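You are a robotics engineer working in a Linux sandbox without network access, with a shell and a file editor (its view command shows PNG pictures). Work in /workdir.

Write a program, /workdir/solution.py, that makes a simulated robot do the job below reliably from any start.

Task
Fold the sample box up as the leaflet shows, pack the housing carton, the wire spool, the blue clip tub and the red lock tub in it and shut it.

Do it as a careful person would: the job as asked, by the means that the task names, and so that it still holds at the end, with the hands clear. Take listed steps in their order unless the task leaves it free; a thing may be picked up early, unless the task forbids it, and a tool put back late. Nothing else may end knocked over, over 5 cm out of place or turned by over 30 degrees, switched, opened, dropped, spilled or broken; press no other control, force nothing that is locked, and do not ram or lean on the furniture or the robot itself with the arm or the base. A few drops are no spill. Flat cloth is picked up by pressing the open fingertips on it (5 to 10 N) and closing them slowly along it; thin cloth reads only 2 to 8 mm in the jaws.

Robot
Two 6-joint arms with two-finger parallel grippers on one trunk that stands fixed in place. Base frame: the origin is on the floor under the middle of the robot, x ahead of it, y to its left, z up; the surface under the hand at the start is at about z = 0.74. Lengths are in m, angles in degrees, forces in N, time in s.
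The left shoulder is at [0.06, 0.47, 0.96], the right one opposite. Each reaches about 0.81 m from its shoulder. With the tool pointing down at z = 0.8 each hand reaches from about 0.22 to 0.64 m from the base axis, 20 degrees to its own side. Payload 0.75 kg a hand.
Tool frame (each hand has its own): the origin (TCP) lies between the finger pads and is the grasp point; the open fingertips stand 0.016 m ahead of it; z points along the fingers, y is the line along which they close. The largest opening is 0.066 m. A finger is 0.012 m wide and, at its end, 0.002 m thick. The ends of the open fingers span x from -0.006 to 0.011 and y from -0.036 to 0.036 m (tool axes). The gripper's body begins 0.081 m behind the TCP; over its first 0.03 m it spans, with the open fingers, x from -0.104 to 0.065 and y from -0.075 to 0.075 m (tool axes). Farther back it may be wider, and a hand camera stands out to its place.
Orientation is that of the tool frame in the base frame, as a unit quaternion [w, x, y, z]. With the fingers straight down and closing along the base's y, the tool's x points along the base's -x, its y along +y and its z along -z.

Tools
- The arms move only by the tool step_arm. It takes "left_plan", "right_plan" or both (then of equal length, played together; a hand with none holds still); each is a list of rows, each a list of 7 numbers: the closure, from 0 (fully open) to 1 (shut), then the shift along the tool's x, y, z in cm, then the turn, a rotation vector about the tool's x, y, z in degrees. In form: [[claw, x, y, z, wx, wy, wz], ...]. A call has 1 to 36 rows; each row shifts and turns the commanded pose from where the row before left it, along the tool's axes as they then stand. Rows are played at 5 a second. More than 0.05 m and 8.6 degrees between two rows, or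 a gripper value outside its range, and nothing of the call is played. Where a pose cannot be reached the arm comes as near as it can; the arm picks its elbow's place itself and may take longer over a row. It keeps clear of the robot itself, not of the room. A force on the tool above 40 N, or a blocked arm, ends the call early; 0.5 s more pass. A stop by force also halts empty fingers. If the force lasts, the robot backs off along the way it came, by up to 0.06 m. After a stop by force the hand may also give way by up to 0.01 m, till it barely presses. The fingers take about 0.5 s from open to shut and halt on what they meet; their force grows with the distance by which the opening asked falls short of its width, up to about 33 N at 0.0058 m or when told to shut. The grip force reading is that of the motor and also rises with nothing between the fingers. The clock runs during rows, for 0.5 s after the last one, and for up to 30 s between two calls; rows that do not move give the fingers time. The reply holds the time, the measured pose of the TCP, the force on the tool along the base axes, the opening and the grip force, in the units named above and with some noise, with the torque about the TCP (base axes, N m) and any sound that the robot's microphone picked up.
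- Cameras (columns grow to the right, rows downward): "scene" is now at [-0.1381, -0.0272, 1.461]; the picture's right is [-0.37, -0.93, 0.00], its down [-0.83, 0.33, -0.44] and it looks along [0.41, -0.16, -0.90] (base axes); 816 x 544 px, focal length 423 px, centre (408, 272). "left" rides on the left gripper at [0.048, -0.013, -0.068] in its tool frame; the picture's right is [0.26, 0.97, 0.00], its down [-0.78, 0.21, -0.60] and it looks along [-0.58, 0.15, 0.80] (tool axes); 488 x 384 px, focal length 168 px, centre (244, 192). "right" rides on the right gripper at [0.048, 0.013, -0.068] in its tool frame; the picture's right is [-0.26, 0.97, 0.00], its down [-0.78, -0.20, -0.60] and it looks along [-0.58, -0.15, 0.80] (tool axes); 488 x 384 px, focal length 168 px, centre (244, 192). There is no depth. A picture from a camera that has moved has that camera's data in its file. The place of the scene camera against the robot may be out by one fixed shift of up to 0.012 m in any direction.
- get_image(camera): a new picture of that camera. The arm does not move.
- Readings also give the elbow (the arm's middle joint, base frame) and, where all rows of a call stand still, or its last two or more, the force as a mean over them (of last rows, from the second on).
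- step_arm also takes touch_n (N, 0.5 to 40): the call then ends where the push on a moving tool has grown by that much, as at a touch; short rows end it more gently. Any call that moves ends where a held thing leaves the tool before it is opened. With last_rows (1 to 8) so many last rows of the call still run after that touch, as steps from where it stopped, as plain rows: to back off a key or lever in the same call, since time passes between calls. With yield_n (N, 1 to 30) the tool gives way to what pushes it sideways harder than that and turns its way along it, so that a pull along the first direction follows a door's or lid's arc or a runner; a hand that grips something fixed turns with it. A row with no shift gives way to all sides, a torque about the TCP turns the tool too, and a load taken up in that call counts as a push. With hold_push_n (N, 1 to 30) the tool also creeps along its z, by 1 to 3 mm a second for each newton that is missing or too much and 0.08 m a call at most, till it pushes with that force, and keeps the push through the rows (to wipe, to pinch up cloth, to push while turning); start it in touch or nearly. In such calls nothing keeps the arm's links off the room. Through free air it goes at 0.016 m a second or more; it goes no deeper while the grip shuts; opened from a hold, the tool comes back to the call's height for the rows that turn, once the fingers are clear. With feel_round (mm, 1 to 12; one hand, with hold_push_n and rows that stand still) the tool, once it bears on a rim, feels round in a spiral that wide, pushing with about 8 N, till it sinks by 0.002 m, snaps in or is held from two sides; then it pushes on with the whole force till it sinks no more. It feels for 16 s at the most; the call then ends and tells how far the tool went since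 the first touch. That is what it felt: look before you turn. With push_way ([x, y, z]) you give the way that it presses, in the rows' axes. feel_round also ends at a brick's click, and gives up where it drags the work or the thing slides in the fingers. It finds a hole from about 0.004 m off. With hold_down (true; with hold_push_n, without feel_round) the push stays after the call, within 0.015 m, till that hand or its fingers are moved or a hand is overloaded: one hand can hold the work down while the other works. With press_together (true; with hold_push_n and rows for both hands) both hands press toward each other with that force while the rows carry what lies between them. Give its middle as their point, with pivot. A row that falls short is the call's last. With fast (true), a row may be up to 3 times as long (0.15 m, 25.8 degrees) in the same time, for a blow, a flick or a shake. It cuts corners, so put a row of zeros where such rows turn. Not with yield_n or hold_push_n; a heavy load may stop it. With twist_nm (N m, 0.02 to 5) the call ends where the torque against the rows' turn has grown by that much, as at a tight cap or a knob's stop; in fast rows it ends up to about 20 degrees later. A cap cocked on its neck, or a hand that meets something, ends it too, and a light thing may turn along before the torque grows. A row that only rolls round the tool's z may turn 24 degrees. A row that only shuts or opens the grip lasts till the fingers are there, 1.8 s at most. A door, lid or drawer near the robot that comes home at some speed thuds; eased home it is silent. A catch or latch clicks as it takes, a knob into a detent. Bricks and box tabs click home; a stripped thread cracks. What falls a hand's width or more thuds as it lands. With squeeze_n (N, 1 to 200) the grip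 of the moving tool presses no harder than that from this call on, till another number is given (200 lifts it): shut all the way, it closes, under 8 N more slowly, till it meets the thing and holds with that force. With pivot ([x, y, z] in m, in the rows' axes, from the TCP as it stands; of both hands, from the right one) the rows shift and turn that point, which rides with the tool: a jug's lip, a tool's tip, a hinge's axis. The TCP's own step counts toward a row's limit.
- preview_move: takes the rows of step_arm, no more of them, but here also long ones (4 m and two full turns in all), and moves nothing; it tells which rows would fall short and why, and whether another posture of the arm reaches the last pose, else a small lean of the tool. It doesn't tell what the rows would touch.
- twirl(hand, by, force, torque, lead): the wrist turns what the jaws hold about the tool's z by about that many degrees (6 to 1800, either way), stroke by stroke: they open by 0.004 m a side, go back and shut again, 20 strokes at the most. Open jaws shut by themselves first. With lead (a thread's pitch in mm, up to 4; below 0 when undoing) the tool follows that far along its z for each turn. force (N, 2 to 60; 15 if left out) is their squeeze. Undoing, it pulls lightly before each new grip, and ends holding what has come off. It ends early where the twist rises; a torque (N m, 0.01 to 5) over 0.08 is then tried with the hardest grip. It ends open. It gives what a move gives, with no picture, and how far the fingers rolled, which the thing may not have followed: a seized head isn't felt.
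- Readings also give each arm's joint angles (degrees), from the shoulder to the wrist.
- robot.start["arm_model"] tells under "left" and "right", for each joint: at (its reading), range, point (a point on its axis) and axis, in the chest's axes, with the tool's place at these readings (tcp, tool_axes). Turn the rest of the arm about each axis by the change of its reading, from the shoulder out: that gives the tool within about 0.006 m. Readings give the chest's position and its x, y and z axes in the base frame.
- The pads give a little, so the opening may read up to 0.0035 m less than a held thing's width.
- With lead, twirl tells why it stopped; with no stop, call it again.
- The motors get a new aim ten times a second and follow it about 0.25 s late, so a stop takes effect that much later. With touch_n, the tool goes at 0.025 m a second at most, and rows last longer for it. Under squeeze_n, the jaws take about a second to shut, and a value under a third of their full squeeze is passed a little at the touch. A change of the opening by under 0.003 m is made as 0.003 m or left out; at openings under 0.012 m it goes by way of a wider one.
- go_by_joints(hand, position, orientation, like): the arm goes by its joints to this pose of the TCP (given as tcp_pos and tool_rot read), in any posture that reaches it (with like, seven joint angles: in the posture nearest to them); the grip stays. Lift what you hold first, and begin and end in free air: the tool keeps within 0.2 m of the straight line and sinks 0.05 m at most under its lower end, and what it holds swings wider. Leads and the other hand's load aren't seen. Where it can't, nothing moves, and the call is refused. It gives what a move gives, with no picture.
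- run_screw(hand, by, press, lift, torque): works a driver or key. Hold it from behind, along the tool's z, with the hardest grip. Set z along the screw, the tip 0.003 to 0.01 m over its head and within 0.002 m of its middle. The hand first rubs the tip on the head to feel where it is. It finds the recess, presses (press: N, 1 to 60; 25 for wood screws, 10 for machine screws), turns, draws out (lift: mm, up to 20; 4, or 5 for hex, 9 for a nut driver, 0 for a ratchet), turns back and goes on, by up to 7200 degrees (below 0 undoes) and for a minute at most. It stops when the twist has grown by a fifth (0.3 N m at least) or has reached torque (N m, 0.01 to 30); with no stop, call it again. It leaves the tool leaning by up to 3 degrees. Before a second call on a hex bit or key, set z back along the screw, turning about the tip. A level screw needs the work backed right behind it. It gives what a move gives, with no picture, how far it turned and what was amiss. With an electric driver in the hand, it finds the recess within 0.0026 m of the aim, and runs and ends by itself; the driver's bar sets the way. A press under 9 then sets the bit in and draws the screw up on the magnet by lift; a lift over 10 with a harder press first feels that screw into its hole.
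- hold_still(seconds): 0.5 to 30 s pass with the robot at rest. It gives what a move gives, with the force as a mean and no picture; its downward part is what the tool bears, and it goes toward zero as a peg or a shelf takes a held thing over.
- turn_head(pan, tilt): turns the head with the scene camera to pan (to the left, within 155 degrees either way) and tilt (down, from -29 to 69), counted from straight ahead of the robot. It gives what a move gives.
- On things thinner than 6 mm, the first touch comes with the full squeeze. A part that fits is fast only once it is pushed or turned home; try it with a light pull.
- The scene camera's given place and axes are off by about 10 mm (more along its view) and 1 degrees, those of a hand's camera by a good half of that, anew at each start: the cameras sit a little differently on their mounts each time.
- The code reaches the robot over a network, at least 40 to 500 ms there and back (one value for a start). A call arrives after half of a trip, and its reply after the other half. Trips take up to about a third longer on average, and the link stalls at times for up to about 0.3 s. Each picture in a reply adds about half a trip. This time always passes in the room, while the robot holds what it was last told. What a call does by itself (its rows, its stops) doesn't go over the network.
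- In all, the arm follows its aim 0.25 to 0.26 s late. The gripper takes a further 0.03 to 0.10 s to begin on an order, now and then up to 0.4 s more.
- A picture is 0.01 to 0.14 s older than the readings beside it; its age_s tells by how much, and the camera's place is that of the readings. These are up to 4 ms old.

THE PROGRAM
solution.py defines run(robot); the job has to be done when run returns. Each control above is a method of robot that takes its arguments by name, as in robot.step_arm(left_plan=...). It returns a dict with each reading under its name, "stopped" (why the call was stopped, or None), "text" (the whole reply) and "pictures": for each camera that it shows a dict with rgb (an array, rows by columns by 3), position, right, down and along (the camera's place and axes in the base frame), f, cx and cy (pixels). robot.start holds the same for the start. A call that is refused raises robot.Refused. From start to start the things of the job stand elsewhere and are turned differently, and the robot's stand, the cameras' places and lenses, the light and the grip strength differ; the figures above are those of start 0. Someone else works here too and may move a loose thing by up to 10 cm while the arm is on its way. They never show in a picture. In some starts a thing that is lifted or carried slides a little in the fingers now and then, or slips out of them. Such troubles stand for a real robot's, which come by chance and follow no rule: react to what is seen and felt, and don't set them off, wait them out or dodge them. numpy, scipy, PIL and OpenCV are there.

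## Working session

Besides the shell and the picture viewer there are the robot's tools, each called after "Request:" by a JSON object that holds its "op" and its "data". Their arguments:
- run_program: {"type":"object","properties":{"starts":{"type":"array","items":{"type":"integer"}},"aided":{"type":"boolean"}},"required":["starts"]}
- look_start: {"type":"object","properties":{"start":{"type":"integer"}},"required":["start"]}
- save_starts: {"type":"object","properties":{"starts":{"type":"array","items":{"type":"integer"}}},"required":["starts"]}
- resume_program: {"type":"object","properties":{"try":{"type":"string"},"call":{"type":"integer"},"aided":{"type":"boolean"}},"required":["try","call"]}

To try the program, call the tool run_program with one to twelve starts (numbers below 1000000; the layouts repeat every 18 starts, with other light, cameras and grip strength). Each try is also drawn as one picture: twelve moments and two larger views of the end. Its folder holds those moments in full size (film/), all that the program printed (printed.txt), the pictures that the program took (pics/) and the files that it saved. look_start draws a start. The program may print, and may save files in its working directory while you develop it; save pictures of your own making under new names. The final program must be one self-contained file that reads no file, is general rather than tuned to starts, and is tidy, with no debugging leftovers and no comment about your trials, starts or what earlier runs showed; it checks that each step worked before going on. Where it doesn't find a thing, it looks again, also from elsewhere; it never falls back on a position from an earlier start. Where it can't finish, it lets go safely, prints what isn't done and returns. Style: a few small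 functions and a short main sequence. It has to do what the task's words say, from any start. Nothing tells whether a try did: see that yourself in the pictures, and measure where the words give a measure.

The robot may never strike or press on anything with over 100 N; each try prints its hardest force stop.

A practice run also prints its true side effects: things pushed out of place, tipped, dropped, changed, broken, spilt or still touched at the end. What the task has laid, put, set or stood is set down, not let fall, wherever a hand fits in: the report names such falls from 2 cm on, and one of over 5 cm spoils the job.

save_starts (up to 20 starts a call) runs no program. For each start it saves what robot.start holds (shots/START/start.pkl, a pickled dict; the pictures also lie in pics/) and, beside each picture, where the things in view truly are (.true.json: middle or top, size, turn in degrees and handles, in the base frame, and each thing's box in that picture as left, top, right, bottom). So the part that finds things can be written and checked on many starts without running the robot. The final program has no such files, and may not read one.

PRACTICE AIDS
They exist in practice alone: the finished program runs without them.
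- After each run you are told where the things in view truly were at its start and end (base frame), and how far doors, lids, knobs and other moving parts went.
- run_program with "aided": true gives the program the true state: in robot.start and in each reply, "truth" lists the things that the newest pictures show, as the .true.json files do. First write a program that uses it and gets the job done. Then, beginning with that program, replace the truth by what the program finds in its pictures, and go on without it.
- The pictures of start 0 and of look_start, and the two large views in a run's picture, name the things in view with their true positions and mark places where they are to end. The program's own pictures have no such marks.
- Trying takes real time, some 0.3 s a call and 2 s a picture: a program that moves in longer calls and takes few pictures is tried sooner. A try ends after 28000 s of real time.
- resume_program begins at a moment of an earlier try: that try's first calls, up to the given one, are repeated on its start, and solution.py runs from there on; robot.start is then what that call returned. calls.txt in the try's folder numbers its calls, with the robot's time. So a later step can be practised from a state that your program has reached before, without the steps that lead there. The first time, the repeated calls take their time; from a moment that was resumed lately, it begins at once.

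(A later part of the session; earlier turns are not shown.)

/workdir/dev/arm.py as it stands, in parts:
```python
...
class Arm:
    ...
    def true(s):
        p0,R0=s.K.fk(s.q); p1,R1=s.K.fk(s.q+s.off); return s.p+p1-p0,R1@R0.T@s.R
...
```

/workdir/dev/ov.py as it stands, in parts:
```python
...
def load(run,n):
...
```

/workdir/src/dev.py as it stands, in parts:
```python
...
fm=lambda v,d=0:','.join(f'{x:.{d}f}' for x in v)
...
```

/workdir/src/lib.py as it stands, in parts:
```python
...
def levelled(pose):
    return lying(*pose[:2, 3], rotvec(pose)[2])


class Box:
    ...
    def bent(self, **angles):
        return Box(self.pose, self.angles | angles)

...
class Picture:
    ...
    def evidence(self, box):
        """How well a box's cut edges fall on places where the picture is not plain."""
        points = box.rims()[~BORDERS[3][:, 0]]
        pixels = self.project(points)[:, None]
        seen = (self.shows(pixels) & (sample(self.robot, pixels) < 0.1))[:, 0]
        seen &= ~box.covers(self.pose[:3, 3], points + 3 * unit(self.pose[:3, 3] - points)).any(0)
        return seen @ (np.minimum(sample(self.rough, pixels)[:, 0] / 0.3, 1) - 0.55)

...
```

```bash
cd /workdir/src; cat f_pack.py h_main.py; cat ../dev/lg.sh ../dev/t_e.py
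```

```text
# ---------------------------------------------------------------- moving the parts

# Places in the tray, in the order in which they are filled.
SLOTS = [(33, -34), (-33, -34), (33, 29), (-33, 29)]
LEANS = (0, 12, 22, 30, 37)
ABOVE = 1e5 * Z


def facing(place, arm):
    """A pose at this place whose -y points to the arm's shoulder."""
    dx, dy, _ = arm.shoulder - place
    return shift(*place) @ turn(Z, np.degrees(np.arctan2(dx, -dy)))


def holding(lean, tilt):
    """The hand round a part at the origin, closing along x and leaning to -y and to x."""
    return shift(z=7 + 0.4 * abs(tilt)) @ turn(X, lean) @ turn(Y, tilt) @ tip(-1)


class Packer(Looker):
    """Clears the parts out of the box's way and packs them."""

    def places(self, but=None):
        return [pose[:3, 3] for name, pose in self.parts.items() if name != but]

    def stretch(self, name):
        return distance(self.parts[name][:3, 3], self.left.shoulder)

    def carriage(self, start, goal):
        """A part's way from one pose to another, as low as the things on the table allow."""
        edges, way = self.box.standing(), []
        for pose in [blend(start, goal, t) for t in np.linspace(0, 1, 9)]:
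            near = edges[distance(edges, pose[:3, 3]) < 80]
            way.append(shift(z=near[:, 2].max(initial=TABLE + HEIGHT) + 12 - pose[2, 3]) @ pose)
        return [start, *way, goal]

    def choose_grip(self, arm, name, goal, leans=LEANS):
        """How to turn the hand on a part, and hold it, so that it can be taken to the goal."""
        part, edges = self.parts[name], self.box.standing()
        straight = facing(part[:3, 3], arm)
        poses = ([straight @ turn(Z, yaw) for yaw in range(-120, 121, 20)] if PARTS[name][1]
                 else [part @ turn(Z, yaw) for yaw in (90, -90)])

        def cost(pose):
            room = min(min(distance(edges, finger).min(initial=99) - 8,
                           distance(self.places(name), finger).min() - 28)
                       for finger in apply(pose, [36 * X, -36 * X]))
            return abs(rotvec(inv(straight) @ pose)[2]) + 20 * max(0, 10 - room)

        poses = sorted(poses, key=cost)[:3]
        for tilts, lean, pose in product([[0], [10, -10]], leans, poses):
            for hold in [holding(lean, tilt) for tilt in tilts]:
                way = [shift(z=70) @ pose, *self.carriage(pose, goal)]
                if arm.margin([step @ hold for step in way]) > 7:
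                    return pose, hold
        return None

    def spot(self, arm, name, level):
        """Update a part's place from the hand's picture; returns by how much it changed."""
        before = self.parts.pop(name)
        pose = find_part(self.picture(arm), name, shift(*before[:2, 3], level), 110)
        self.note_part(name, pose)
        need(pose is not None, f"the {name} is not where it should be")
        self.parts[name] = pose
        return distance(pose[:3, 3], before[:3, 3])

    def note_part(self, *a):
        pass

    def pick(self, arm, name, goal, leans):
        """Look at a part from above and grip it; returns its pose and the hand's hold on it."""
        for _ in range(3):
            grip = self.choose_grip(arm, name, goal, leans)
            need(grip, f"the {name} is out of reach")
            pose, hold = grip
            self.jump(arm, shift(z=85) @ pose @ hold)
            self.move(arm, Step(shift(z=65) @ pose @ hold, OPEN))
            if self.spot(arm, name, pose[2, 3]) < 25:
                break
        seen = self.parts[name]
        error = 0 if PARTS[name][1] else (rotvec(inv(pose) @ seen)[2] % 180) - 90
        pose = pose_of((pose @ turn(Z, error))[:3, :3], seen[:3, 3])
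        self.move(arm, Step(shift(z=35) @ pose @ hold), Step(pose @ hold, pace=10), Step(rows=2))
        need(arm.pose[2, 3] < arm.aim[2, 3] + 7, f"a finger came down on the {name}")
        self.move(arm, Step(gap=0, rows=4), Step(rows=2))
        need(-8 < arm.opening - 2 * PARTS[name][0][1] < 4, f"the hand missed the {name}")
        return pose, hold

    def move_part(self, arm, name, goal, leans=LEANS):
        pose, hold = self.pick(arm, name, goal, leans)
        way = [step @ hold for step in self.carriage(pose, goal)]
        arm.way_back = way[-2::-1]
        self.move(arm, Step(way[1], pace=12), *map(Step, way[2:-1]),
                  Step(shift(z=25) @ way[-1], pace=12), Step(rows=2))
        need(arm.opening > 25 and arm.pose[2, 3] < arm.aim[2, 3] + 8, f"the {name} did not get there")
        self.move(arm, Step(shift(z=-1) @ way[-1], pace=8), Step(rows=2))
        arm.way_back, self.parts[name] = [], goal @ turn(Z, 90)
        self.move(arm, Step(gap=arm.opening + 13, rows=3), Step(rows=1),
                  Step(shift(z=30) @ way[-1], pace=12), Step(shift(z=80) @ way[-1]), Step(gap=OPEN))

    def room(self, stations):
        """Where on PLAN a part would be in the way of the box or the hands at these stations."""
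        taken = np.zeros(PLAN.shape[:2], bool)
        for start, end in zip([self.box] + stations, stations):
            for t in np.linspace(0, 1, 6):
                taken |= shadow(Box(blend(start.pose, end.pose, t), start.angles), PLAN, ABOVE)
        x, y, _ = np.moveaxis(apply(inv(stations[-1].pose), PLAN), -1, 0)
        return (clearance(taken) < 40) | (np.abs(x + 20) < 90) & (y > 0) & (y < 275)

    def next_move(self, name, room):
        """A hand and a bare place for a part: out of the room if it can get there, else half way."""
        open_table = clearance(~self.table)
        apart = np.min([distance(PLAN, place) for place in self.places(name)], 0)
        way = distance(PLAN, self.parts[name][:3, 3])
        free = ((open_table > 40) & (apart > 66) & (way > 10) & (PLAN[..., 0] > 285)
                & (clearance(shadow(self.box, PLAN, ABOVE)) > 40))
        cramped = 0.1 * way + 0.7 * (70 - open_table).clip(0) + 2 * (76 - apart).clip(0)
        stretched = (np.abs(distance(PLAN, self.left.shoulder) - 430) - 100).clip(0)
        for cost, allowed in [(cramped + stretched, (clearance(room) > 10) & (stretched < 150)),
                              (cramped + distance(PLAN, (360, 0)), way > 50)]:
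            for arm in self.arms:
                places = free & allowed & (distance(PLAN, arm.shoulder) < 690)
                if places.any():
                    goal = facing(PLAN[places][cost[places].argmin()], arm)
                    if self.choose_grip(arm, name, goal):
                        return arm, goal
        raise Trouble(f"there is no room for the {name}")

    def in_the_way(self, name, room):
        """Whether a loose part is in the room, or beyond the left hand's reach."""
        return name not in self.packed and not self.in_tray(name) and (
            room.flat[distance(PLAN, self.parts[name][:3, 3]).argmin()]
            or not self.choose_grip(self.left, name, self.doorstep()))

    def clear_way(self, stations):
        room = self.room(stations)
        for _ in range(3 * len(PARTS)):
            names = [name for name in PARTS if self.in_the_way(name, room)]
            if not names:
                return self.park()
            name = min(names, key=self.stretch)
            arm, goal = self.next_move(name, room)
            self.park(self.left if arm is self.right else self.right)
            self.move_part(arm, name, goal)
        raise Trouble("the parts could not be cleared away")

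    def doorstep(self):
        """A place just in front of the tray."""
        return facing(apply(self.stations[-1].pose, (0, 150, -CARD / 2)), self.left)

    def in_tray(self, name, slack=30):
        x, y, _ = apply(inv(self.box.pose), self.parts[name][:3, 3])
        return self.box.angles["front"] > 80 and abs(x) < 50 + slack and abs(y + 5) < 44 + slack

    def free_slot(self, name, slot):
        """This place in the tray, or the nearest that the other parts leave free."""
        slots = grid((0, -4, CARD / 2), (44, 38), 2).reshape(-1, 3)
        cost, slots = distance(slots, slot), apply(self.box.pose, slots)
        for place in self.places(name):
            cost += 5 * (60 - distance(slots, place)).clip(0)
        return pose_of(levelled(self.box.pose)[:3, :3], slots[cost.argmin()]) @ turn(Z, 180)

    def pack(self):
        """Put each part in the tray, clear of the walls, and see that it lies there."""
        left, upright = self.left, LEANS[:3]
        self.inspect(left, 20)
        for name in sorted(PARTS, key=self.stretch, reverse=True):
            if not self.in_tray(name, 0):
                slot = self.free_slot(name, SLOTS[sum(self.in_tray(other, 0) for other in PARTS)])
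                if not self.choose_grip(left, name, slot, upright):
                    self.move_part(left, name, self.doorstep())
                self.move_part(left, name, slot, upright)
                self.spot(left, name, TABLE + CARD)
                need(self.in_tray(name, 0), f"the {name} is not in the box")
        self.packed = set(PARTS)


# ---------------------------------------------------------------- the job

def stations(start, edge, shoulder):
    """Where the box lies for the far side, the near side and all the rest.

    Each place suits the arms' reach and keeps the creases behind the table's near edge.
    """
    y, farther = np.clip(start[1, 3] + 30, -170, -90), max(0, edge - 263)
    if distance(apply(start, (112, -55, 0)), shoulder) > 540:
        start = lying(max(350, edge + 75), y, rotvec(start)[2])
    sides = {"far side": 70, "near side": 70}
    return [Box(start, sides | {"near side": 0}),
            Box(lying(max(398, edge + 102), y + 10, 0), sides),
            Box(lying(338 + farther, -30 + 0.4 * farther, 0), sides)]


class Job(Folder):
    """Takes the steps in turn, and again where one did not work."""

    def plan(self):
        """Map the table and choose where the box will lie."""
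        self.take_stock()
        picture = self.overview()
        things = clearance(shadow(self.box, PLAN, picture.pose[:3, 3])) < 12
        for place in self.places():
            things |= distance(PLAN, place + 12 * unit((place - picture.pose[:3, 3]) * (1, 1, 0))) < 54
        bare = bare_table(picture, clearance(things) < 40)
        edge = PLAN[(bare.sum(1) > 20).argmax(), 0, 0]
        self.table = (bare | things) & (PLAN[..., 0] >= edge)
        self.stations = stations(self.box.pose, edge, self.right.shoulder)

    def recover(self, creases):
        """Let go, find the box again and see how far these creases are folded."""
        self.let_go()
        if creases:
            picture = self.overview()
            self.box = Box(levelled(self.search(picture).model.pose), self.box.angles)
            arm = self.left if "front" in creases[0] else self.right
            self.hover(arm, -150 if creases[0] == "back" else 20)
            self.glance(arm)
            self.box = gauge(self.picture(arm), self.box, creases)
            self.see(arm)

    def attempt(self, step, station=None, creases=()):
        """Do a step with the box at its station and the way clear, in up to four tries."""
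        for tries in range(4):
            try:
                if tries:
                    self.recover(creases)
                if station is not None:
                    self.take_stock()
                    self.clear_way(self.stations[station:])
                    self.bring(self.stations[station].pose)
                return step()
            except Trouble as trouble:
                print("Trouble:", trouble)
        raise Trouble("too many tries")


def steps(job):
    """The job's steps: what each is for, how it is done, where, and which creases it bends."""
    front_ears, back_ears = ["far front ear", "near front ear"], ["near back ear", "far back ear"]
    return [
        ("find the box", lambda: job.calibrate(VIEWS)),
        ("find the parts", job.plan),
        ("fold up the far side", lambda: job.fold_side("far side", -55, -1, job.stations[1].pose),
         0, ["far side"]),
        ("fold up the near side", lambda: job.fold_side("near side", 45, 1, job.stations[2].pose),
         1, ["near side"]),
        ("measure the box again", lambda: job.calibrate(VIEWS[1:5]), 2),
        ("fold in the front ears", lambda: job.fold_ears(job.left, front_ears, job.right, -200),
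         2, front_ears),
        ("fold in the back ears", lambda: job.fold_ears(job.right, back_ears, job.left, 160),
         2, back_ears),
        ("fold and lock the front wall", job.fold_front, 2, ["front", "top", "inner"]),
        ("fold the back wall, the wings and the flap", job.fold_lid,
         2, ["back", "lid", "far wing", "near wing", "flap"]),
        ("pack the parts", job.pack, 2),
        ("shut the lid", job.shut, 2, ["back", "lid", "flap"]),
    ]


def run(robot):
    job = Job(robot, robot.start)
    robot.turn_head(pan=0, tilt=58)
    to_do = steps(job)
    try:
        while to_do:
            job.attempt(*to_do[0][1:])
            to_do.pop(0)
        print("The box is folded, packed and shut.")
    except Trouble:
        print("Not done:", "; ".join(step[0] for step in to_do))
    job.let_go()
    with suppress(Trouble):
        job.park()
#!/bin/bash
# lg.sh RUN from to
awk -v a=${2:-0} -v b=${3:-9999} '$1>=a && $1<=b' /workdir/runs/$1*/out.txt | cut -c1-190
from ov import *
t0=time.time()
for a in sys.argv[1:]:
    run,n,h=(a.split(':')+[''])[:3]
    for k,pic,D,j in load(run,[int(x) for x in n.split(',')] if n else None):
        T=D['truth']; B=Box(levelled(D['box'].pose),T.angles)
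        f=best_fit(pic,[B],np.r_[6,6,1.2,.4,.4,2,[.5]*14],D['tool'][:3,3],24); o=[]
        for name in HINGES:
            if h and short(name) not in h.split(','): continue
            A=np.arange(0,101,4); e=np.array([pic.evidence(f.model.bent(**{name:x})) for x in A]); t=T.angles[name]
            far=np.abs(A-t)>15
            o.append(f'{short(name)}={A[e.argmax()]}/{t:.0f}({e[~far].max()-e[far].max():.0f})')
        print(run,k,f's{f.support:.2f}',*o)
print(time.time()-t0)
```

```bash
cd /workdir; bash dev/lg.sh 057 181 240; ls runs | tail -30
```

```text
181 resumed at 425.9 425.9
181 ===== 7 fold and lock the front wall 426
182 jump l fs=78 ns=80 ffe=84 fbe=84 nfe=83 nbe=84 @=332,-28,-1 hc@=526,156,0 ws@=642,203,0 bct@=335,262,0 rlt@=302,339,0
184 fit scene s0.93 1.6,-3.4,-0.3 -0.4,0.1,-0.5
187 grasp r -88,-34,83 e 0,-2,-1 g40/0 F6 
188 fit r s0.73 0.8,-3.8,0.4 0.0,-0.0,-0.3
189 grasp r -85,-37,21 e 2,-4,-3 g2/34 F11 ns=87
190 lift_fro r -81,-38,81 e 2,-3,-3 g2/32 F8 ns=71 @=328,-26,-1(36, 17)
190 lift_fro l -29,201,13 e 0,-0,2 g0/24 F8 
191 lift_fro l -31,169,4 e 6,12,-5 g0/24 F23 front=3 @=329,-36,-3(34, 17)
192 lift_fro r -85,-37,21 e 1,-3,-3 g2/34 F18 ns=88 front=25 top=9 inner=8 @=332,-29,-2
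192 lift_fro l -35,155,28 e 1,2,-1 g0/24 F14 
193 lift_fro l -3,213,59 e -1,-0,-1 g0/24 F8 nfe=85 front=27 top=1 inner=1
194 release r -89,-34,84 e -1,0,-0 g60/0 F7 ns=81
195 fit r s0.74 1.1,-3.8,0.5 0.1,-0.0,0.2 nfe=79/85
198 pin r 1,-40,82 e 0,0,1 g60/0 F5 
199 fit r s0.78 2.0,-4.7,0.2 0.1,0.2,0.2 nfe=79/85
200 pin r 2,-44,3 e 0,-2,1 g0/26 F21 @=332,-28,-2
201 roll_fro l -1,104,75 e -2,-4,2 g0/24 F9 front=68 top=6 inner=5 @=333,-29,-2
202 roll_fro l -2,70,64 e -3,-2,2 g38/0 F15 fs=76 ns=79 ffe=108 nfe=117 front=94 top=18 inner=13
203 roll_fro l -2,67,57 e -3,-5,4 g46/2 F13 nfe=114 top=33
204 roll_fro l -1,72,47 e -2,-4,3 g51/2 F12 fs=78 ffe=105 nfe=104 top=50
205 roll_fro l -1,74,37 e -2,-1,3 g51/3 F13 fs=86 ns=87 front=89 top=78
206 roll_fro l 1,89,55 e 0,1,1 g53/0 F15 fs=78 ns=81 ffe=87 nfe=87 front=79 top=51 inner=3
207 roll_fro l 1,76,45 e 1,-1,4 g51/0 F13 fs=81 ns=83 ffe=98 nfe=94 front=83 top=72 inner=7
208 tuck_fro l 2,61,33 e 2,2,6 g43/1 F21 fs=92 ns=90 ffe=108 nfe=103 front=91 top=84 inner=17
209 tuck_fro l 3,60,32 e 2,-1,11 g35/3 F25 ffe=105 top=69 inner=47
210 tuck_fro l -2,65,8 e 0,0,0 g30/1 F14 fs=90 ffe=90 nfe=90 front=89 top=97 inner=56 stopped in row 2 (left hand): the held thing left the tool; the comman
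211 tuck_fro r 2,-43,2 e 1,-3,1 r -1,-1,2 g0/26 F22 
212 tuck_fro l -2,66,9 e -3,0,-4 g31/2 F9 
213 tuck_fro l -2,70,10 e -3,0,-2 g18/10 F12 top=82 inner=84
214 tuck_fro l -3,71,11 e -2,1,-2 g15/20 F13 fs=88 ns=88 top=75 inner=96 @=334,-29,-2
214 TROUBLE the left hand lost the card holds<tuck_front<fold_front<attempt
214 LET GO
215 release l 1,74,71 e 1,4,-1 g60/0 F8 fs=78 ns=80 ffe=85 nfe=85 front=51 top=54 inner=53
216 let_go l 2,73,138 e 2,4,-4 g60/0 F6 
217 release r 3,-68,53 e -1,-4,-4 g60/0 F8 fbe=81 @=330,-28,-2
218 let_go r 4,-67,125 e 0,-3,-2 g60/0 F8 
221 fit scene s0.64 2.4,-5.5,-0.8 -0.2,0.1,-0.6 nfe=79/85 front=28/50 top=0/54 inner=0/53
223 fit l s0.54 0.4,-5.3,0.2 -0.0,0.0,-0.5 nfe=79/85 front=28/50 top=0/54 inner=0/53
225 fit l s0.44 0.3,-5.1,-0.0 0.0,0.0,-0.5 nfe=79/85 front=89/50 top=32/54 inner=0/53
227 fit scene s0.66 2.6,-5.2,-1.1 -0.3,0.1,-0.7 nfe=79/85 front=89/50 top=32/54 inner=0/53
229 fold_fro l 4,72,48 e 0,1,-0 g0/23 F22 fs=90 ns=90 nfe=89 front=49 inner=66
230 fold_fro l -1,73,106 e 1,2,-3 g60/0 F8 fs=78 ns=80 nfe=85 front=47 inner=53 @=335,-28,-3
232 fit l s0.53 0.1,-4.6,0.2 0.0,-0.0,-0.5 nfe=79/85 front=90/47 top=92/54 inner=92/53
232 LET GO
233 release l -72,15,259 e -0,1,-1 g60/0 F15 
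233 let_go l -72,15,259 e -0,1,-1 g60/0 F15 
031_start17
032_start17
033_start17
034_start17
035_start17
036_start17
037_start17
038_start17
039_start17
040_start17
041_start17
042_start17
043_start17
044_start17
044_start2
045_start17
046_start17
047_start17
048_start17
049_start11
049_start17
049_start4
050_start11
051_start11
052_start11
053_start11
054_start11
055_start17
056_start17
057_start17
```

```bash
cd /workdir; bash dev/lg.sh 056 200 260; echo; bash dev/lg.sh 055 195 225; ls src/old
```

```text
208 resumed at 482.4 482.4
210 run l -2,70,9 e -3,0,-2 g18/7 F9 fs=88 ns=88 ffe=90 fbe=84 nfe=90 nbe=84 front=89 top=79 inner=89 @=333,-30,-2 hc@=526,156,0 ws@=642,203,0 bct@=335,262,0 rlt@=302,339,0
212 run l -3,70,9 e -3,1,-2 g17/8 F9 inner=91 @=334,-29,-2
214 run l -2,71,9 e -2,2,-2 g14/12 F9 top=72 inner=100
216 run l -2,75,9 e -2,0,-1 g9/12 F12 top=70 inner=110 @=334,-30,-2
218 run l -2,74,9 e -2,0,-1 g9/7 F17 @=334,-29,-2
220 run l -2,74,8 e -2,0,-1 g9/4 F17 top=74 inner=106
222 run l -2,74,8 e -2,0,-1 g9/4 F3 
224 release l 1,74,71 e 1,1,1 g60/0 F8 

195 fit r s0.72 1.4,-3.9,0.5 0.1,-0.0,0.1 nfe=79/85
197 pin r 0,-39,83 e -1,1,1 g60/0 F7 
198 fit r s0.76 2.2,-5.2,0.3 0.1,0.1,0.2 nfe=79/85
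199 pin r 1,-44,2 e -1,-3,1 g0/26 F20 
200 roll_fro l -1,105,75 e -2,-4,1 g0/24 F8 front=67 top=6 inner=5 @=333,-30,-2
201 roll_fro l -3,71,64 e -4,-2,2 g38/0 F15 fs=76 ns=79 ffe=110 nfe=121 front=95 top=18 inner=12
202 roll_fro l -2,68,57 e -3,-5,4 g47/2 F15 top=31
203 roll_fro l -1,72,47 e -2,-3,4 g51/3 F15 fs=78 ffe=106 nfe=104 front=93 top=49
204 roll_fro l -1,76,37 e -2,0,2 g51/2 F15 fs=88 ns=88 ffe=104 nfe=101 front=86 top=83
205 roll_fro l 3,60,33 e 2,0,6 g41/1 F21 fs=92 ns=90 ffe=106 nfe=99 front=89 top=89
206 roll_fro l 3,60,36 e 2,-2,14 g38/7 F30 top=86 inner=19
207 roll_fro l -1,67,10 e -2,1,-3 g30/0 F14 fs=90 ffe=90 nfe=90 top=97 inner=57
208 roll_fro l -2,70,9 e -3,-0,-3 g18/7 F21 fs=88 ns=88 top=79 inner=88
209 roll_fro l -2,74,9 e -2,4,-2 g8/21 F6 top=70 inner=110 @=334,-30,-2
210 roll_fro l -2,74,9 e -2,4,-4 g8/22 F20 
211 release l 2,72,74 e 2,2,1 g60/0 F13 
212 unpin r 2,-43,101 e 2,-1,-1 g0/26 F8 fs=80 ns=81 ffe=85 nfe=85 front=51 top=48 inner=62 @=335,-29,-2
214 fold_fro l -2,70,48 e -1,-1,-1 g0/23 F20 fs=90 ns=90 ffe=91 nfe=92 inner=74
215 fold_fro l -8,70,106 e -2,-1,-3 g60/0 F8 fs=80 ns=81 ffe=87 nfe=85 inner=62 @=339,-28,-3
217 fit l s0.85 0.1,-4.6,0.1 0.1,0.0,-0.4 nfe=79/85 top=62/49 inner=48/62
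217 TROUBLE the front wall did not lock fold_front<attempt
217 LET GO
218 release l -75,13,261 e -1,1,0 g60/0 F27 
218 let_go l -75,13,261 e -1,1,0 g60/0 F27 
220 fit scene s0.93 3.0,-4.6,-1.2 -0.3,0.1,-0.7 nfe=79/85 top=63/49 inner=49/62
222 fit l s0.86 0.3,-4.1,0.3 0.0,0.1,-0.5 nfe=79/85 top=63/49 inner=49/62
224 fit l s0.86 0.3,-4.1,0.5 0.0,0.0,-0.5 nfe=79/85 top=63/49 inner=49/62
a_base.py
b_arm.py
c_box.py
d_see.py
dev.py
e1.py
e10.py
e11.py
e12.py
e13.py
e14.py
e2.py
e3.py
e4.py
e5.py
e6.py
e7.py
e8.py
e9.py
e_look.py
f_fold.py
lib.py
p1.py
t1.py
t2.py
```

```bash
cd /workdir; grep -l "click" runs/*/out.txt runs/*/printed.txt 2>/dev/null; grep -n -B14 -A3 "click" runs/03[0-6]*/out.txt | cut -c1-220 | head -80; cat runs/056_start17/printed.txt | head; cat runs/056_start17/calls.txt | tail -20 | cut -c1-200
```

```text
runs/037_start17/out.txt
0 88.7,79.2,88.3 g17.8/7 -3.2,74.3,8.2 10,-18,-5 False
7 88.7,78.6,89.2 g17.8/7 -3.1,74.6,8.7 -2,-1,-9 False
10 88.8,77.5,91.0 g17.1/8 -2.7,75.1,8.8 0,-3,-8 False
14 89.2,71.8,101.1 g14.3/12 -2.4,76.4,8.9 -0,-1,-8 False
down 90.0,70.5,109.6 g8.8/12 -1.8,78.8,8.3 5,-11,0 False
6 89.9,71.1,109.1 g8.8/7 -1.8,79.0,8.2 9,-15,0 False
3 89.8,73.7,106.5 g9.1/4 -1.8,79.0,7.9 9,-15,0 False
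1 89.8,73.7,106.5 g9.1/4 -2.0,79.2,8.0 1,-3,1 False
rel 89.7,73.7,105.1 g59.5/0 1.3,79.4,70.3 -2,3,-7 False
206 479.9 s step_arm
207 481.0 s step_arm
208 482.4 s step_arm
209 482.7 s get_image
210 484.9 s step_arm
211 485.1 s get_image
212 487.2 s step_arm
213 487.4 s get_image
214 489.4 s step_arm
215 489.7 s get_image
216 491.7 s step_arm
217 491.9 s get_image
218 494.0 s step_arm
219 494.2 s get_image
220 496.3 s step_arm
221 496.5 s get_image
222 498.5 s step_arm
223 498.7 s get_image
224 501.4 s step_arm
225 501.6 s get_image
```

```bash
cd /workdir; python3 - <<'E'
import json,glob
f=sorted(glob.glob('shots/17/pics/*scene*.true.json')+glob.glob('shots/17/*scene*.true.json'))
print(f)
d=json.load(open(f[0]))
for x in (d if isinstance(d,list) else d.get('things',d)): print(str(x)[:330])
E
```

```text
['shots/17/pics/000_scene.true.json']
{'name': 'sample box', 'centre': [0.405, -0.088, 0.741], 'size': [0.173, 0.163, 0.003], 'yaw': -167.0, 'tilt': 0, 'foot_top_z': [0.74, 0.743], 'box': [412, 332, 489, 399]}
{'name': 'housing carton', 'centre': [0.526, 0.156, 0.751], 'size': [0.054, 0.038, 0.022], 'yaw': 96.0, 'tilt': 0, 'foot_top_z': [0.74, 0.762], 'box': [353, 315, 373, 330]}
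{'name': 'sample box inside', 'top': [0.406, -0.09, 0.743], 'size': [0.146, 0.126], 'yaw': -167.0}
{'name': 'wire spool', 'centre': [0.642, 0.203, 0.751], 'size': [0.044, 0.044, 0.022], 'yaw': 96.0, 'tilt': 0, 'foot_top_z': [0.74, 0.762], 'box': [347, 287, 361, 302]}
{'name': 'blue clip tub', 'centre': [0.338, 0.178, 0.751], 'size': [0.044, 0.044, 0.022], 'yaw': 103.0, 'tilt': 0, 'foot_top_z': [0.74, 0.762], 'box': [334, 370, 352, 390]}
{'name': 'red lock tub', 'centre': [0.302, 0.339, 0.751], 'size': [0.044, 0.044, 0.022], 'yaw': -3.0, 'tilt': 0, 'foot_top_z': [0.74, 0.762], 'box': [264, 380, 285, 401]}
{'name': 'sample box right side', 'centre': [0.298, -0.113, 0.741], 'moves': 'turns', 'axis': [-0.23, 0.97, 0.0], 'pivot': [0.321, -0.108, 0.741], 'now': 0.0, 'shut_open': [90.0, 0.0], 'box': [427, 387, 496, 417]}
{'name': 'sample box front wall', 'centre': [0.381, 0.014, 0.741], 'moves': 'turns', 'axis': [0.97, 0.23, 0.0], 'pivot': [0.387, -0.009, 0.741], 'now': -0.0, 'shut_open': [90.0, 0.0], 'box': [395, 341, 426, 403]}
{'name': 'sample box right front ear', 'centre': [0.274, -0.009, 0.741], 'handles': [[0.272, 0.014, 0.741]], 'moves': 'turns', 'axis': [0.97, 0.23, 0.0], 'pivot': [0.28, -0.037, 0.741], 'now': -0.0, 'shut_open': [90.0, 0.0], 'box': [403, 399, 431, 420]}
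{'name': 'sample box wall top', 'centre': [0.375, 0.041, 0.741], 'moves': 'turns', 'axis': [0.97, 0.23, 0.0], 'pivot': [0.376, 0.037, 0.741], 'now': -0.0, 'shut_open': [90.0, 0.0], 'box': [393, 345, 406, 402]}
{'name': 'sample box inner wall', 'centre': [0.369, 0.066, 0.741], 'handles': [[0.365, 0.081, 0.741]], 'moves': 'turns', 'axis': [0.97, 0.23, 0.0], 'pivot': [0.374, 0.044, 0.741], 'now': 0.0, 'shut_open': [90.0, 0.0], 'box': [377, 345, 403, 404]}
{'name': 'sample box back wall', 'centre': [0.43, -0.19, 0.741], 'moves': 'turns', 'axis': [-0.97, -0.23, 0.0], 'pivot': [0.424, -0.167, 0.741], 'now': -0.0, 'shut_open': [90.0, 0.0], 'box': [467, 330, 507, 387]}
{'name': 'sample box right back ear', 'centre': [0.323, -0.215, 0.741], 'handles': [[0.331, -0.234, 0.741]], 'moves': 'turns', 'axis': [-0.97, -0.23, 0.0], 'pivot': [0.316, -0.19, 0.741], 'now': 0.0, 'shut_open': [90.0, 0.0], 'box': [489, 384, 515, 404]}
{'name': 'sample box left side', 'centre': [0.513, -0.063, 0.741], 'moves': 'turns', 'axis': [0.23, -0.97, 0.0], 'pivot': [0.49, -0.068, 0.741], 'now': 0.0, 'shut_open': [90.0, 0.0], 'box': [409, 320, 466, 341]}
{'name': 'sample box left front ear', 'centre': [0.488, 0.042, 0.741], 'handles': [[0.473, 0.062, 0.741]], 'moves': 'turns', 'axis': [0.97, 0.23, 0.0], 'pivot': [0.495, 0.014, 0.741], 'now': -0.0, 'shut_open': [90.0, 0.0], 'box': [390, 329, 412, 344]}
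{'name': 'black lead plug', 'centre': [0.467, 0.406, 0.746], 'size': [0.015, 0.012, 0.037], 'yaw': -90.0, 'tilt': 90, 'foot_top_z': [0.74, 0.752], 'box': [268, 331, 277, 343]}
```

```bash
cd /workdir; grep -n -B22 -A3 "click" runs/037*/out.txt | cut -c1-220 | head -60; tail -25 runs/036*/out.txt | cut -c1-200; tail -25 runs/035*/out.txt | cut -c1-200
```

```text
1-167 resumed at 415.1 415.1
2-168 unpin r 3,-41,100 e 1,-1,-1 g0/25 F8 fs=88 ns=88 ffe=96 fbe=83 nfe=97 nbe=84 front=90 top=75 inner=104 @=327,-34,-3
3-170 run l 1,73,49 e -1,-0,0 g0/26 F7 top=78 inner=101
4:171 run l 1,73,48 e -1,-0,-1 g0/26 F19 top=82 inner=97 heard: click, click
5-171 
6-172 run l 1,73,48 e -1,-1,-1 g0/26 F17 top=85 inner=94
7-172 
160 resumed at 402.0 402.0
161 run l 4,60,29 e 1,1,2 g42/1 F17 fs=91 ns=92 ffe=96 fbe=83 nfe=97 nbe=84 front=88 top=94 inner=15 @=327,-33,-2
162 run l 2,64,19 e -1,2,-3 g36/1 F13 ns=90 top=97 inner=40
163 run l 0,66,7 e -3,1,-5 g31/1 F15 inner=58
164 run l -1,73,8 e -2,3,-3 g8/25 F8 fs=88 ns=88 front=90 top=72 inner=109 @=328,-34,-3
166 run l -2,73,9 e -3,3,-5 g8/25 F12 
167 release l 2,72,71 e 1,1,-2 g60/0 F8 top=75 inner=104
168 fit l s0.26 -5.2,-4.6,-0.2 0.0,0.1,-0.1 fs=80/88 ns=79/88 ffe=81/96 fbe=81/83 nfe=80/97 nbe=80/84 front=93/90 top=90/75 inner=90/104
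160 resumed at 402.0 402.0
161 run l 4,61,31 e 0,1,3 g40/1 F18 fs=91 ns=92 ffe=96 fbe=83 nfe=97 nbe=84 front=87 top=94 inner=15 @=327,-33,-2
162 run l 3,63,21 e 0,0,0 g32/1 F12 ns=90 top=97 inner=39 stopped in row 3 (left hand): the held thing left the tool; the comman
163 run l 3,63,25 e -0,1,1 g32/2 F6 inner=34 @=327,-32,-2
164 run l 3,65,26 e 0,0,0 g25/4 F11 front=89 inner=44 @=329,-34,-2 stopped in row 2 (left hand): the held thing left the tool; the comman
165 run l 3,65,26 e 2,-1,9 g25/4 F17 
167 run l 3,70,26 e 2,-4,10 g16/29 F13 top=95 inner=64 @=329,-37,-2
169 run l 2,71,26 e -2,-9,11 r -2,-0,1 g16/28 F10 inner=66 @=327,-43,-1
170 release l 3,68,86 e 2,-1,10 g60/0 F7 fs=82 ns=80 front=50 top=56 inner=35 @=329,-33,-2
171 fit l s0.43 1.0,-5.4,-0.3 0.0,0.0,-0.0 ffe=81/96 nfe=80/97 nbe=80/84 front=60/50 top=91/56 inner=92/35
```

```bash
cd /workdir/dev; cat ov.py; cat raw.py; for r in ../runs/0[3-5]*; do echo -n "$(basename $r):$(ls $r/d 2>/dev/null | wc -l) "; done; nproc
```

```text
import sys,glob,pickle,json; sys.dont_write_bytecode=True; sys.path.insert(0,'/workdir/src')
from dev import *
from PIL import Image
def load(run,n):
    R=sorted(glob.glob(f'/workdir/runs/{run}*'))[-1]
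    ds=sorted(glob.glob(R+'/d/*.pkl'),key=lambda f:int(os.path.basename(f).split('_')[0]))
    ps=[f for f in sorted(glob.glob(R+'/pics/*.png'),key=lambda f:int(os.path.basename(f).split('_')[0])) if 'scene' not in f and '/000_' not in f]
    ps=ps[-len(ds):]
    out=[]
    for d,p in zip(ds,ps):
        k=int(os.path.basename(d).split('_')[0])
        if n is not None and k not in n: continue
        D=pickle.load(open(d,'rb')); j=json.load(open(p[:-3]+'json')); j['rgb']=np.array(Image.open(p).convert('RGB'))
        out.append((k,Picture(j,D['pose'],D['gains']),D,j))
    return out
def draw(pic,j,box,sc=2,col=(0,255,0),im=None):
    if im is None:
        im=cv2.resize((255*(j['rgb'][...,::-1]/255.)**.75).astype('u1'),None,fx=sc,fy=sc,interpolation=cv2.INTER_CUBIC)
    e=box.edges(pic.pose[:3,3])
    for u,v in (pic.project(e.points)+.5)*sc-.5: cv2.circle(im,(int(round(u)),int(round(v))),1,col,-1)
    return im
if __name__=='__main__':
    ims=[]
    for k,pic,D,j in load(sys.argv[1],[int(a) for a in sys.argv[2:]] or None):
        im=draw(pic,j,Box(shift(0,-5)@D['truth'].pose,D['truth'].angles)); cv2.putText(im,str(k),(4,16),0,.55,(0,255,255),2); ims.append(im)
    cv2.imwrite('/workdir/v/a.png',np.hstack(ims))
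# raw.py RUN:call ... : hand pictures with the true box drawn thinly
from ov import *
ims=[]
for a in sys.argv[1:]:
    run,n=a.split(':')
    for k,pic,D,j in load(run,[int(x) for x in n.split(',')]):
        im=cv2.resize((255*(j['rgb'][...,::-1]/255.)**.75).astype('u1'),None,fx=1.5,fy=1.5,interpolation=cv2.INTER_CUBIC); cv2.putText(im,f'{run}:{k}',(4,16),0,.55,(0,255,255),2); ims.append(im)
ims+=[0*ims[0]]*(len(ims)%2 if len(ims)>1 else 0)
cv2.imwrite('/workdir/v/a.png',np.vstack([np.hstack(ims[i:i+2]) for i in range(0,len(ims),2)]))
030_start17:7 031_start17:4 032_start17:6 033_start17:3 034_start17:0 035_start17:3 036_start17:2 037_start17:1 038_start17:1 039_start17:9 040_start17:2 041_start17:8 042_start17:2 043_start17:6 044_start17:27 044_start2:49 045_start17:24 046_start17:0 047_start17:0 048_start17:1 049_start11:45 049_start17:46 049_start4:43 050_start11:5 051_start11:3 052_start11:2 053_start11:2 054_start11:4 055_start17:17 056_start17:0 057_start17:7 2
```

```bash
cd /workdir/dev; cat > t_h.py <<'E'
from ov import *
t0=time.time()
H=[(0,0,0),(27,1,1),(45,10,5),(50,45,8),(50,52,35),(50,52,60),(90,85,95)]
for a in sys.argv[1:]:
    run,n=(a.split(':')+[''])[:2]
    for k,pic,D,j in load(run,[int(x) for x in n.split(',')] if n else None):
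        T=D['truth']; B=Box(levelled(D['box'].pose),T.angles); o=[]
        for h in H:
            b=B.bent(front=h[0],top=h[1],inner=h[2])
            sp=np.r_[6,6,1.2,.4,.4,2,[8 if n in('front','top','inner') else 2 if T.angles[n]>3 else .2 for n in HINGES]]
            f=pic.fit(b,sp,D['tool'][:3,3],pic.card_edge,(24,16,10,6,4,3,2)); A=f.model.angles
            o.append(f"{A['front']:.0f},{A['top']:.0f},{A['inner']:.0f}:s{100*f.support:.0f}e{pic.evidence(f.model):.0f}")
        print(run,k,'T',fm([T.angles[n] for n in('front','top','inner')]),' '.join(o))
print(time.time()-t0)
E
python3 t_h.py 057 055:195,217,222 035 036 037 038 039
```

```text
057 188 T 0,-0,0 0,0,0:s77e77 27,1,1:s53e62 46,10,5:s56e66 50,45,8:s50e61 51,53,36:s61e67 49,51,59:s60e67 90,85,95:s61e66
057 195 T 27,1,1 21,9,7:s87e77 27,2,1:s83e77 29,2,-2:s76e78 51,47,9:s61e59 43,40,24:s58e62 50,52,60:s55e55 91,85,95:s56e66
057 199 T 27,1,1 0,0,0:s77e60 27,1,1:s77e60 45,10,5:s77e59 50,45,8:s76e59 50,52,35:s76e59 50,52,60:s75e51 93,90,100:s76e60
057 223 T 50,54,53 0,0,0:s51e28 27,1,1:s54e31 46,10,5:s53e31 51,46,9:s53e43 50,61,45:s84e89 53,50,59:s84e82 53,85,96:s64e69
057 224 T 50,54,53 0,0,0:s51e28 27,1,1:s53e30 45,10,5:s54e30 52,46,9:s55e45 51,60,46:s83e87 52,51,60:s83e77 54,85,96:s66e68
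057 225 T 50,54,53 0,0,0:s50e29 27,1,1:s54e32 45,10,5:s54e33 50,45,8:s70e38 51,60,45:s84e86 52,51,60:s82e76 54,85,96:s66e70
057 232 T 47,54,53 1,0,0:s49e34 28,1,1:s52e37 45,10,5:s52e38 49,45,8:s50e38 48,57,39:s79e51 50,50,59:s83e73 90,88,98:s51e61
055 195 T 27,1,1 22,9,7:s85e80 28,2,2:s86e79 30,2,-2:s84e76 51,46,9:s61e60 43,40,24:s59e63 50,52,60:s56e53 89,85,95:s56e69
055 217 T 50,49,62 -0,-0,0:s50e31 28,1,1:s51e34 46,10,5:s51e38 49,45,8:s49e36 49,62,49:s85e88 50,52,60:s83e86 91,88,98:s51e57
055 222 T 50,49,62 0,-0,0:s51e28 28,1,1:s53e30 45,10,5:s53e30 50,45,8:s53e43 49,62,50:s83e84 50,52,61:s83e82 54,85,95:s64e63
035 166 T 89,98,44 0,0,0:s15e-20 27,1,1:s20e-13 45,10,5:s19e-8 50,45,8:s14e-15 50,52,35:s15e-20 51,57,65:s15e-8 90,83,93:s64e-3
035 168 T 89,95,65 0,0,0:s7e-22 27,1,1:s9e-14 45,10,5:s9e-9 50,45,8:s7e-14 50,52,35:s5e-19 50,53,61:s9e-10 91,80,90:s49e-3
035 171 T 50,56,35 0,0,0:s16e12 27,1,1:s19e19 45,10,5:s20e23 52,45,8:s23e25 51,56,37:s82e43 53,44,47:s84e43 96,85,95:s43e14
036 165 T 90,72,109 0,0,0:s7e-15 27,1,1:s9e-8 45,10,5:s11e-7 50,45,8:s9e-8 50,52,35:s8e-12 45,50,59:s0e-6 91,85,95:s46e-2
036 168 T 90,75,104 0,0,0:s17e-36 27,1,1:s21e-28 45,10,5:s22e-23 50,45,8:s18e-26 52,53,36:s17e-26 48,51,60:s18e-17 91,85,95:s69e-6
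037 175 T 89,90,89 0,0,0:s63e29 27,1,1:s62e28 45,10,5:s56e19 54,47,10:s61e35 46,48,31:s50e41 39,48,57:s56e48 89,85,95:s77e65
038 177 T 89,90,89 0,0,0:s9e-38 27,1,1:s9e-20 45,10,5:s12e-25 50,45,8:s12e-30 51,52,35:s10e-20 46,50,59:s12e-8 90,85,95:s69e-6
039 177 T 89,90,89 0,0,0:s8e-35 27,1,1:s10e-31 45,10,5:s10e-26 50,45,8:s11e-29 51,52,35:s10e-21 46,50,58:s15e-3 90,85,95:s69e-5
039 181 T 90,91,90 15,7,6:s4e-62 26,0,0:s7e-63 33,4,-0:s5e-61 55,51,14:s6e-60 47,47,30:s6e-61 50,52,60:s0e-83 90,85,95:s1e-74
039 187 T 90,91,90 -5,-3,-3:s86e57 27,1,1:s77e41 45,10,5:s77e48 50,45,8:s75e44 50,52,35:s75e46 51,54,62:s77e62 88,83,95:s83e72
039 190 T 90,91,90 4,2,1:s65e58 28,1,1:s54e58 46,10,5:s59e71 51,44,7:s57e73 51,52,35:s58e59 51,52,60:s64e57 89,82,95:s90e87
039 196 T 90,91,90 0,0,0:s29e3 27,1,1:s29e3 45,10,5:s29e3 50,45,8:s29e3 50,52,35:s29e3 50,52,60:s29e3 90,85,95:s28e3
039 199 T 90,91,90 -14,-8,-7:s89e44 27,1,1:s68e31 45,10,5:s68e31 50,45,8:s69e31 50,52,35:s85e33 50,52,60:s73e38 91,85,95:s90e56
039 205 T 90,91,90 7,4,3:s44e74 17,-5,-4:s45e79 48,11,6:s30e73 50,44,7:s29e68 50,52,35:s25e70 50,52,60:s38e63 89,83,95:s57e88
039 208 T 90,91,90 8,4,3:s86e47 16,-5,-4:s84e42 43,9,4:s70e47 50,49,11:s70e47 49,50,33:s72e47 50,52,60:s84e36 90,83,95:s86e52
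039 215 T 90,91,90 0,0,0:s41e22 27,1,1:s41e22 45,10,5:s41e22 50,45,8:s41e22 50,52,35:s41e22 50,52,60:s41e22 90,85,95:s41e22
10.319831132888794
```

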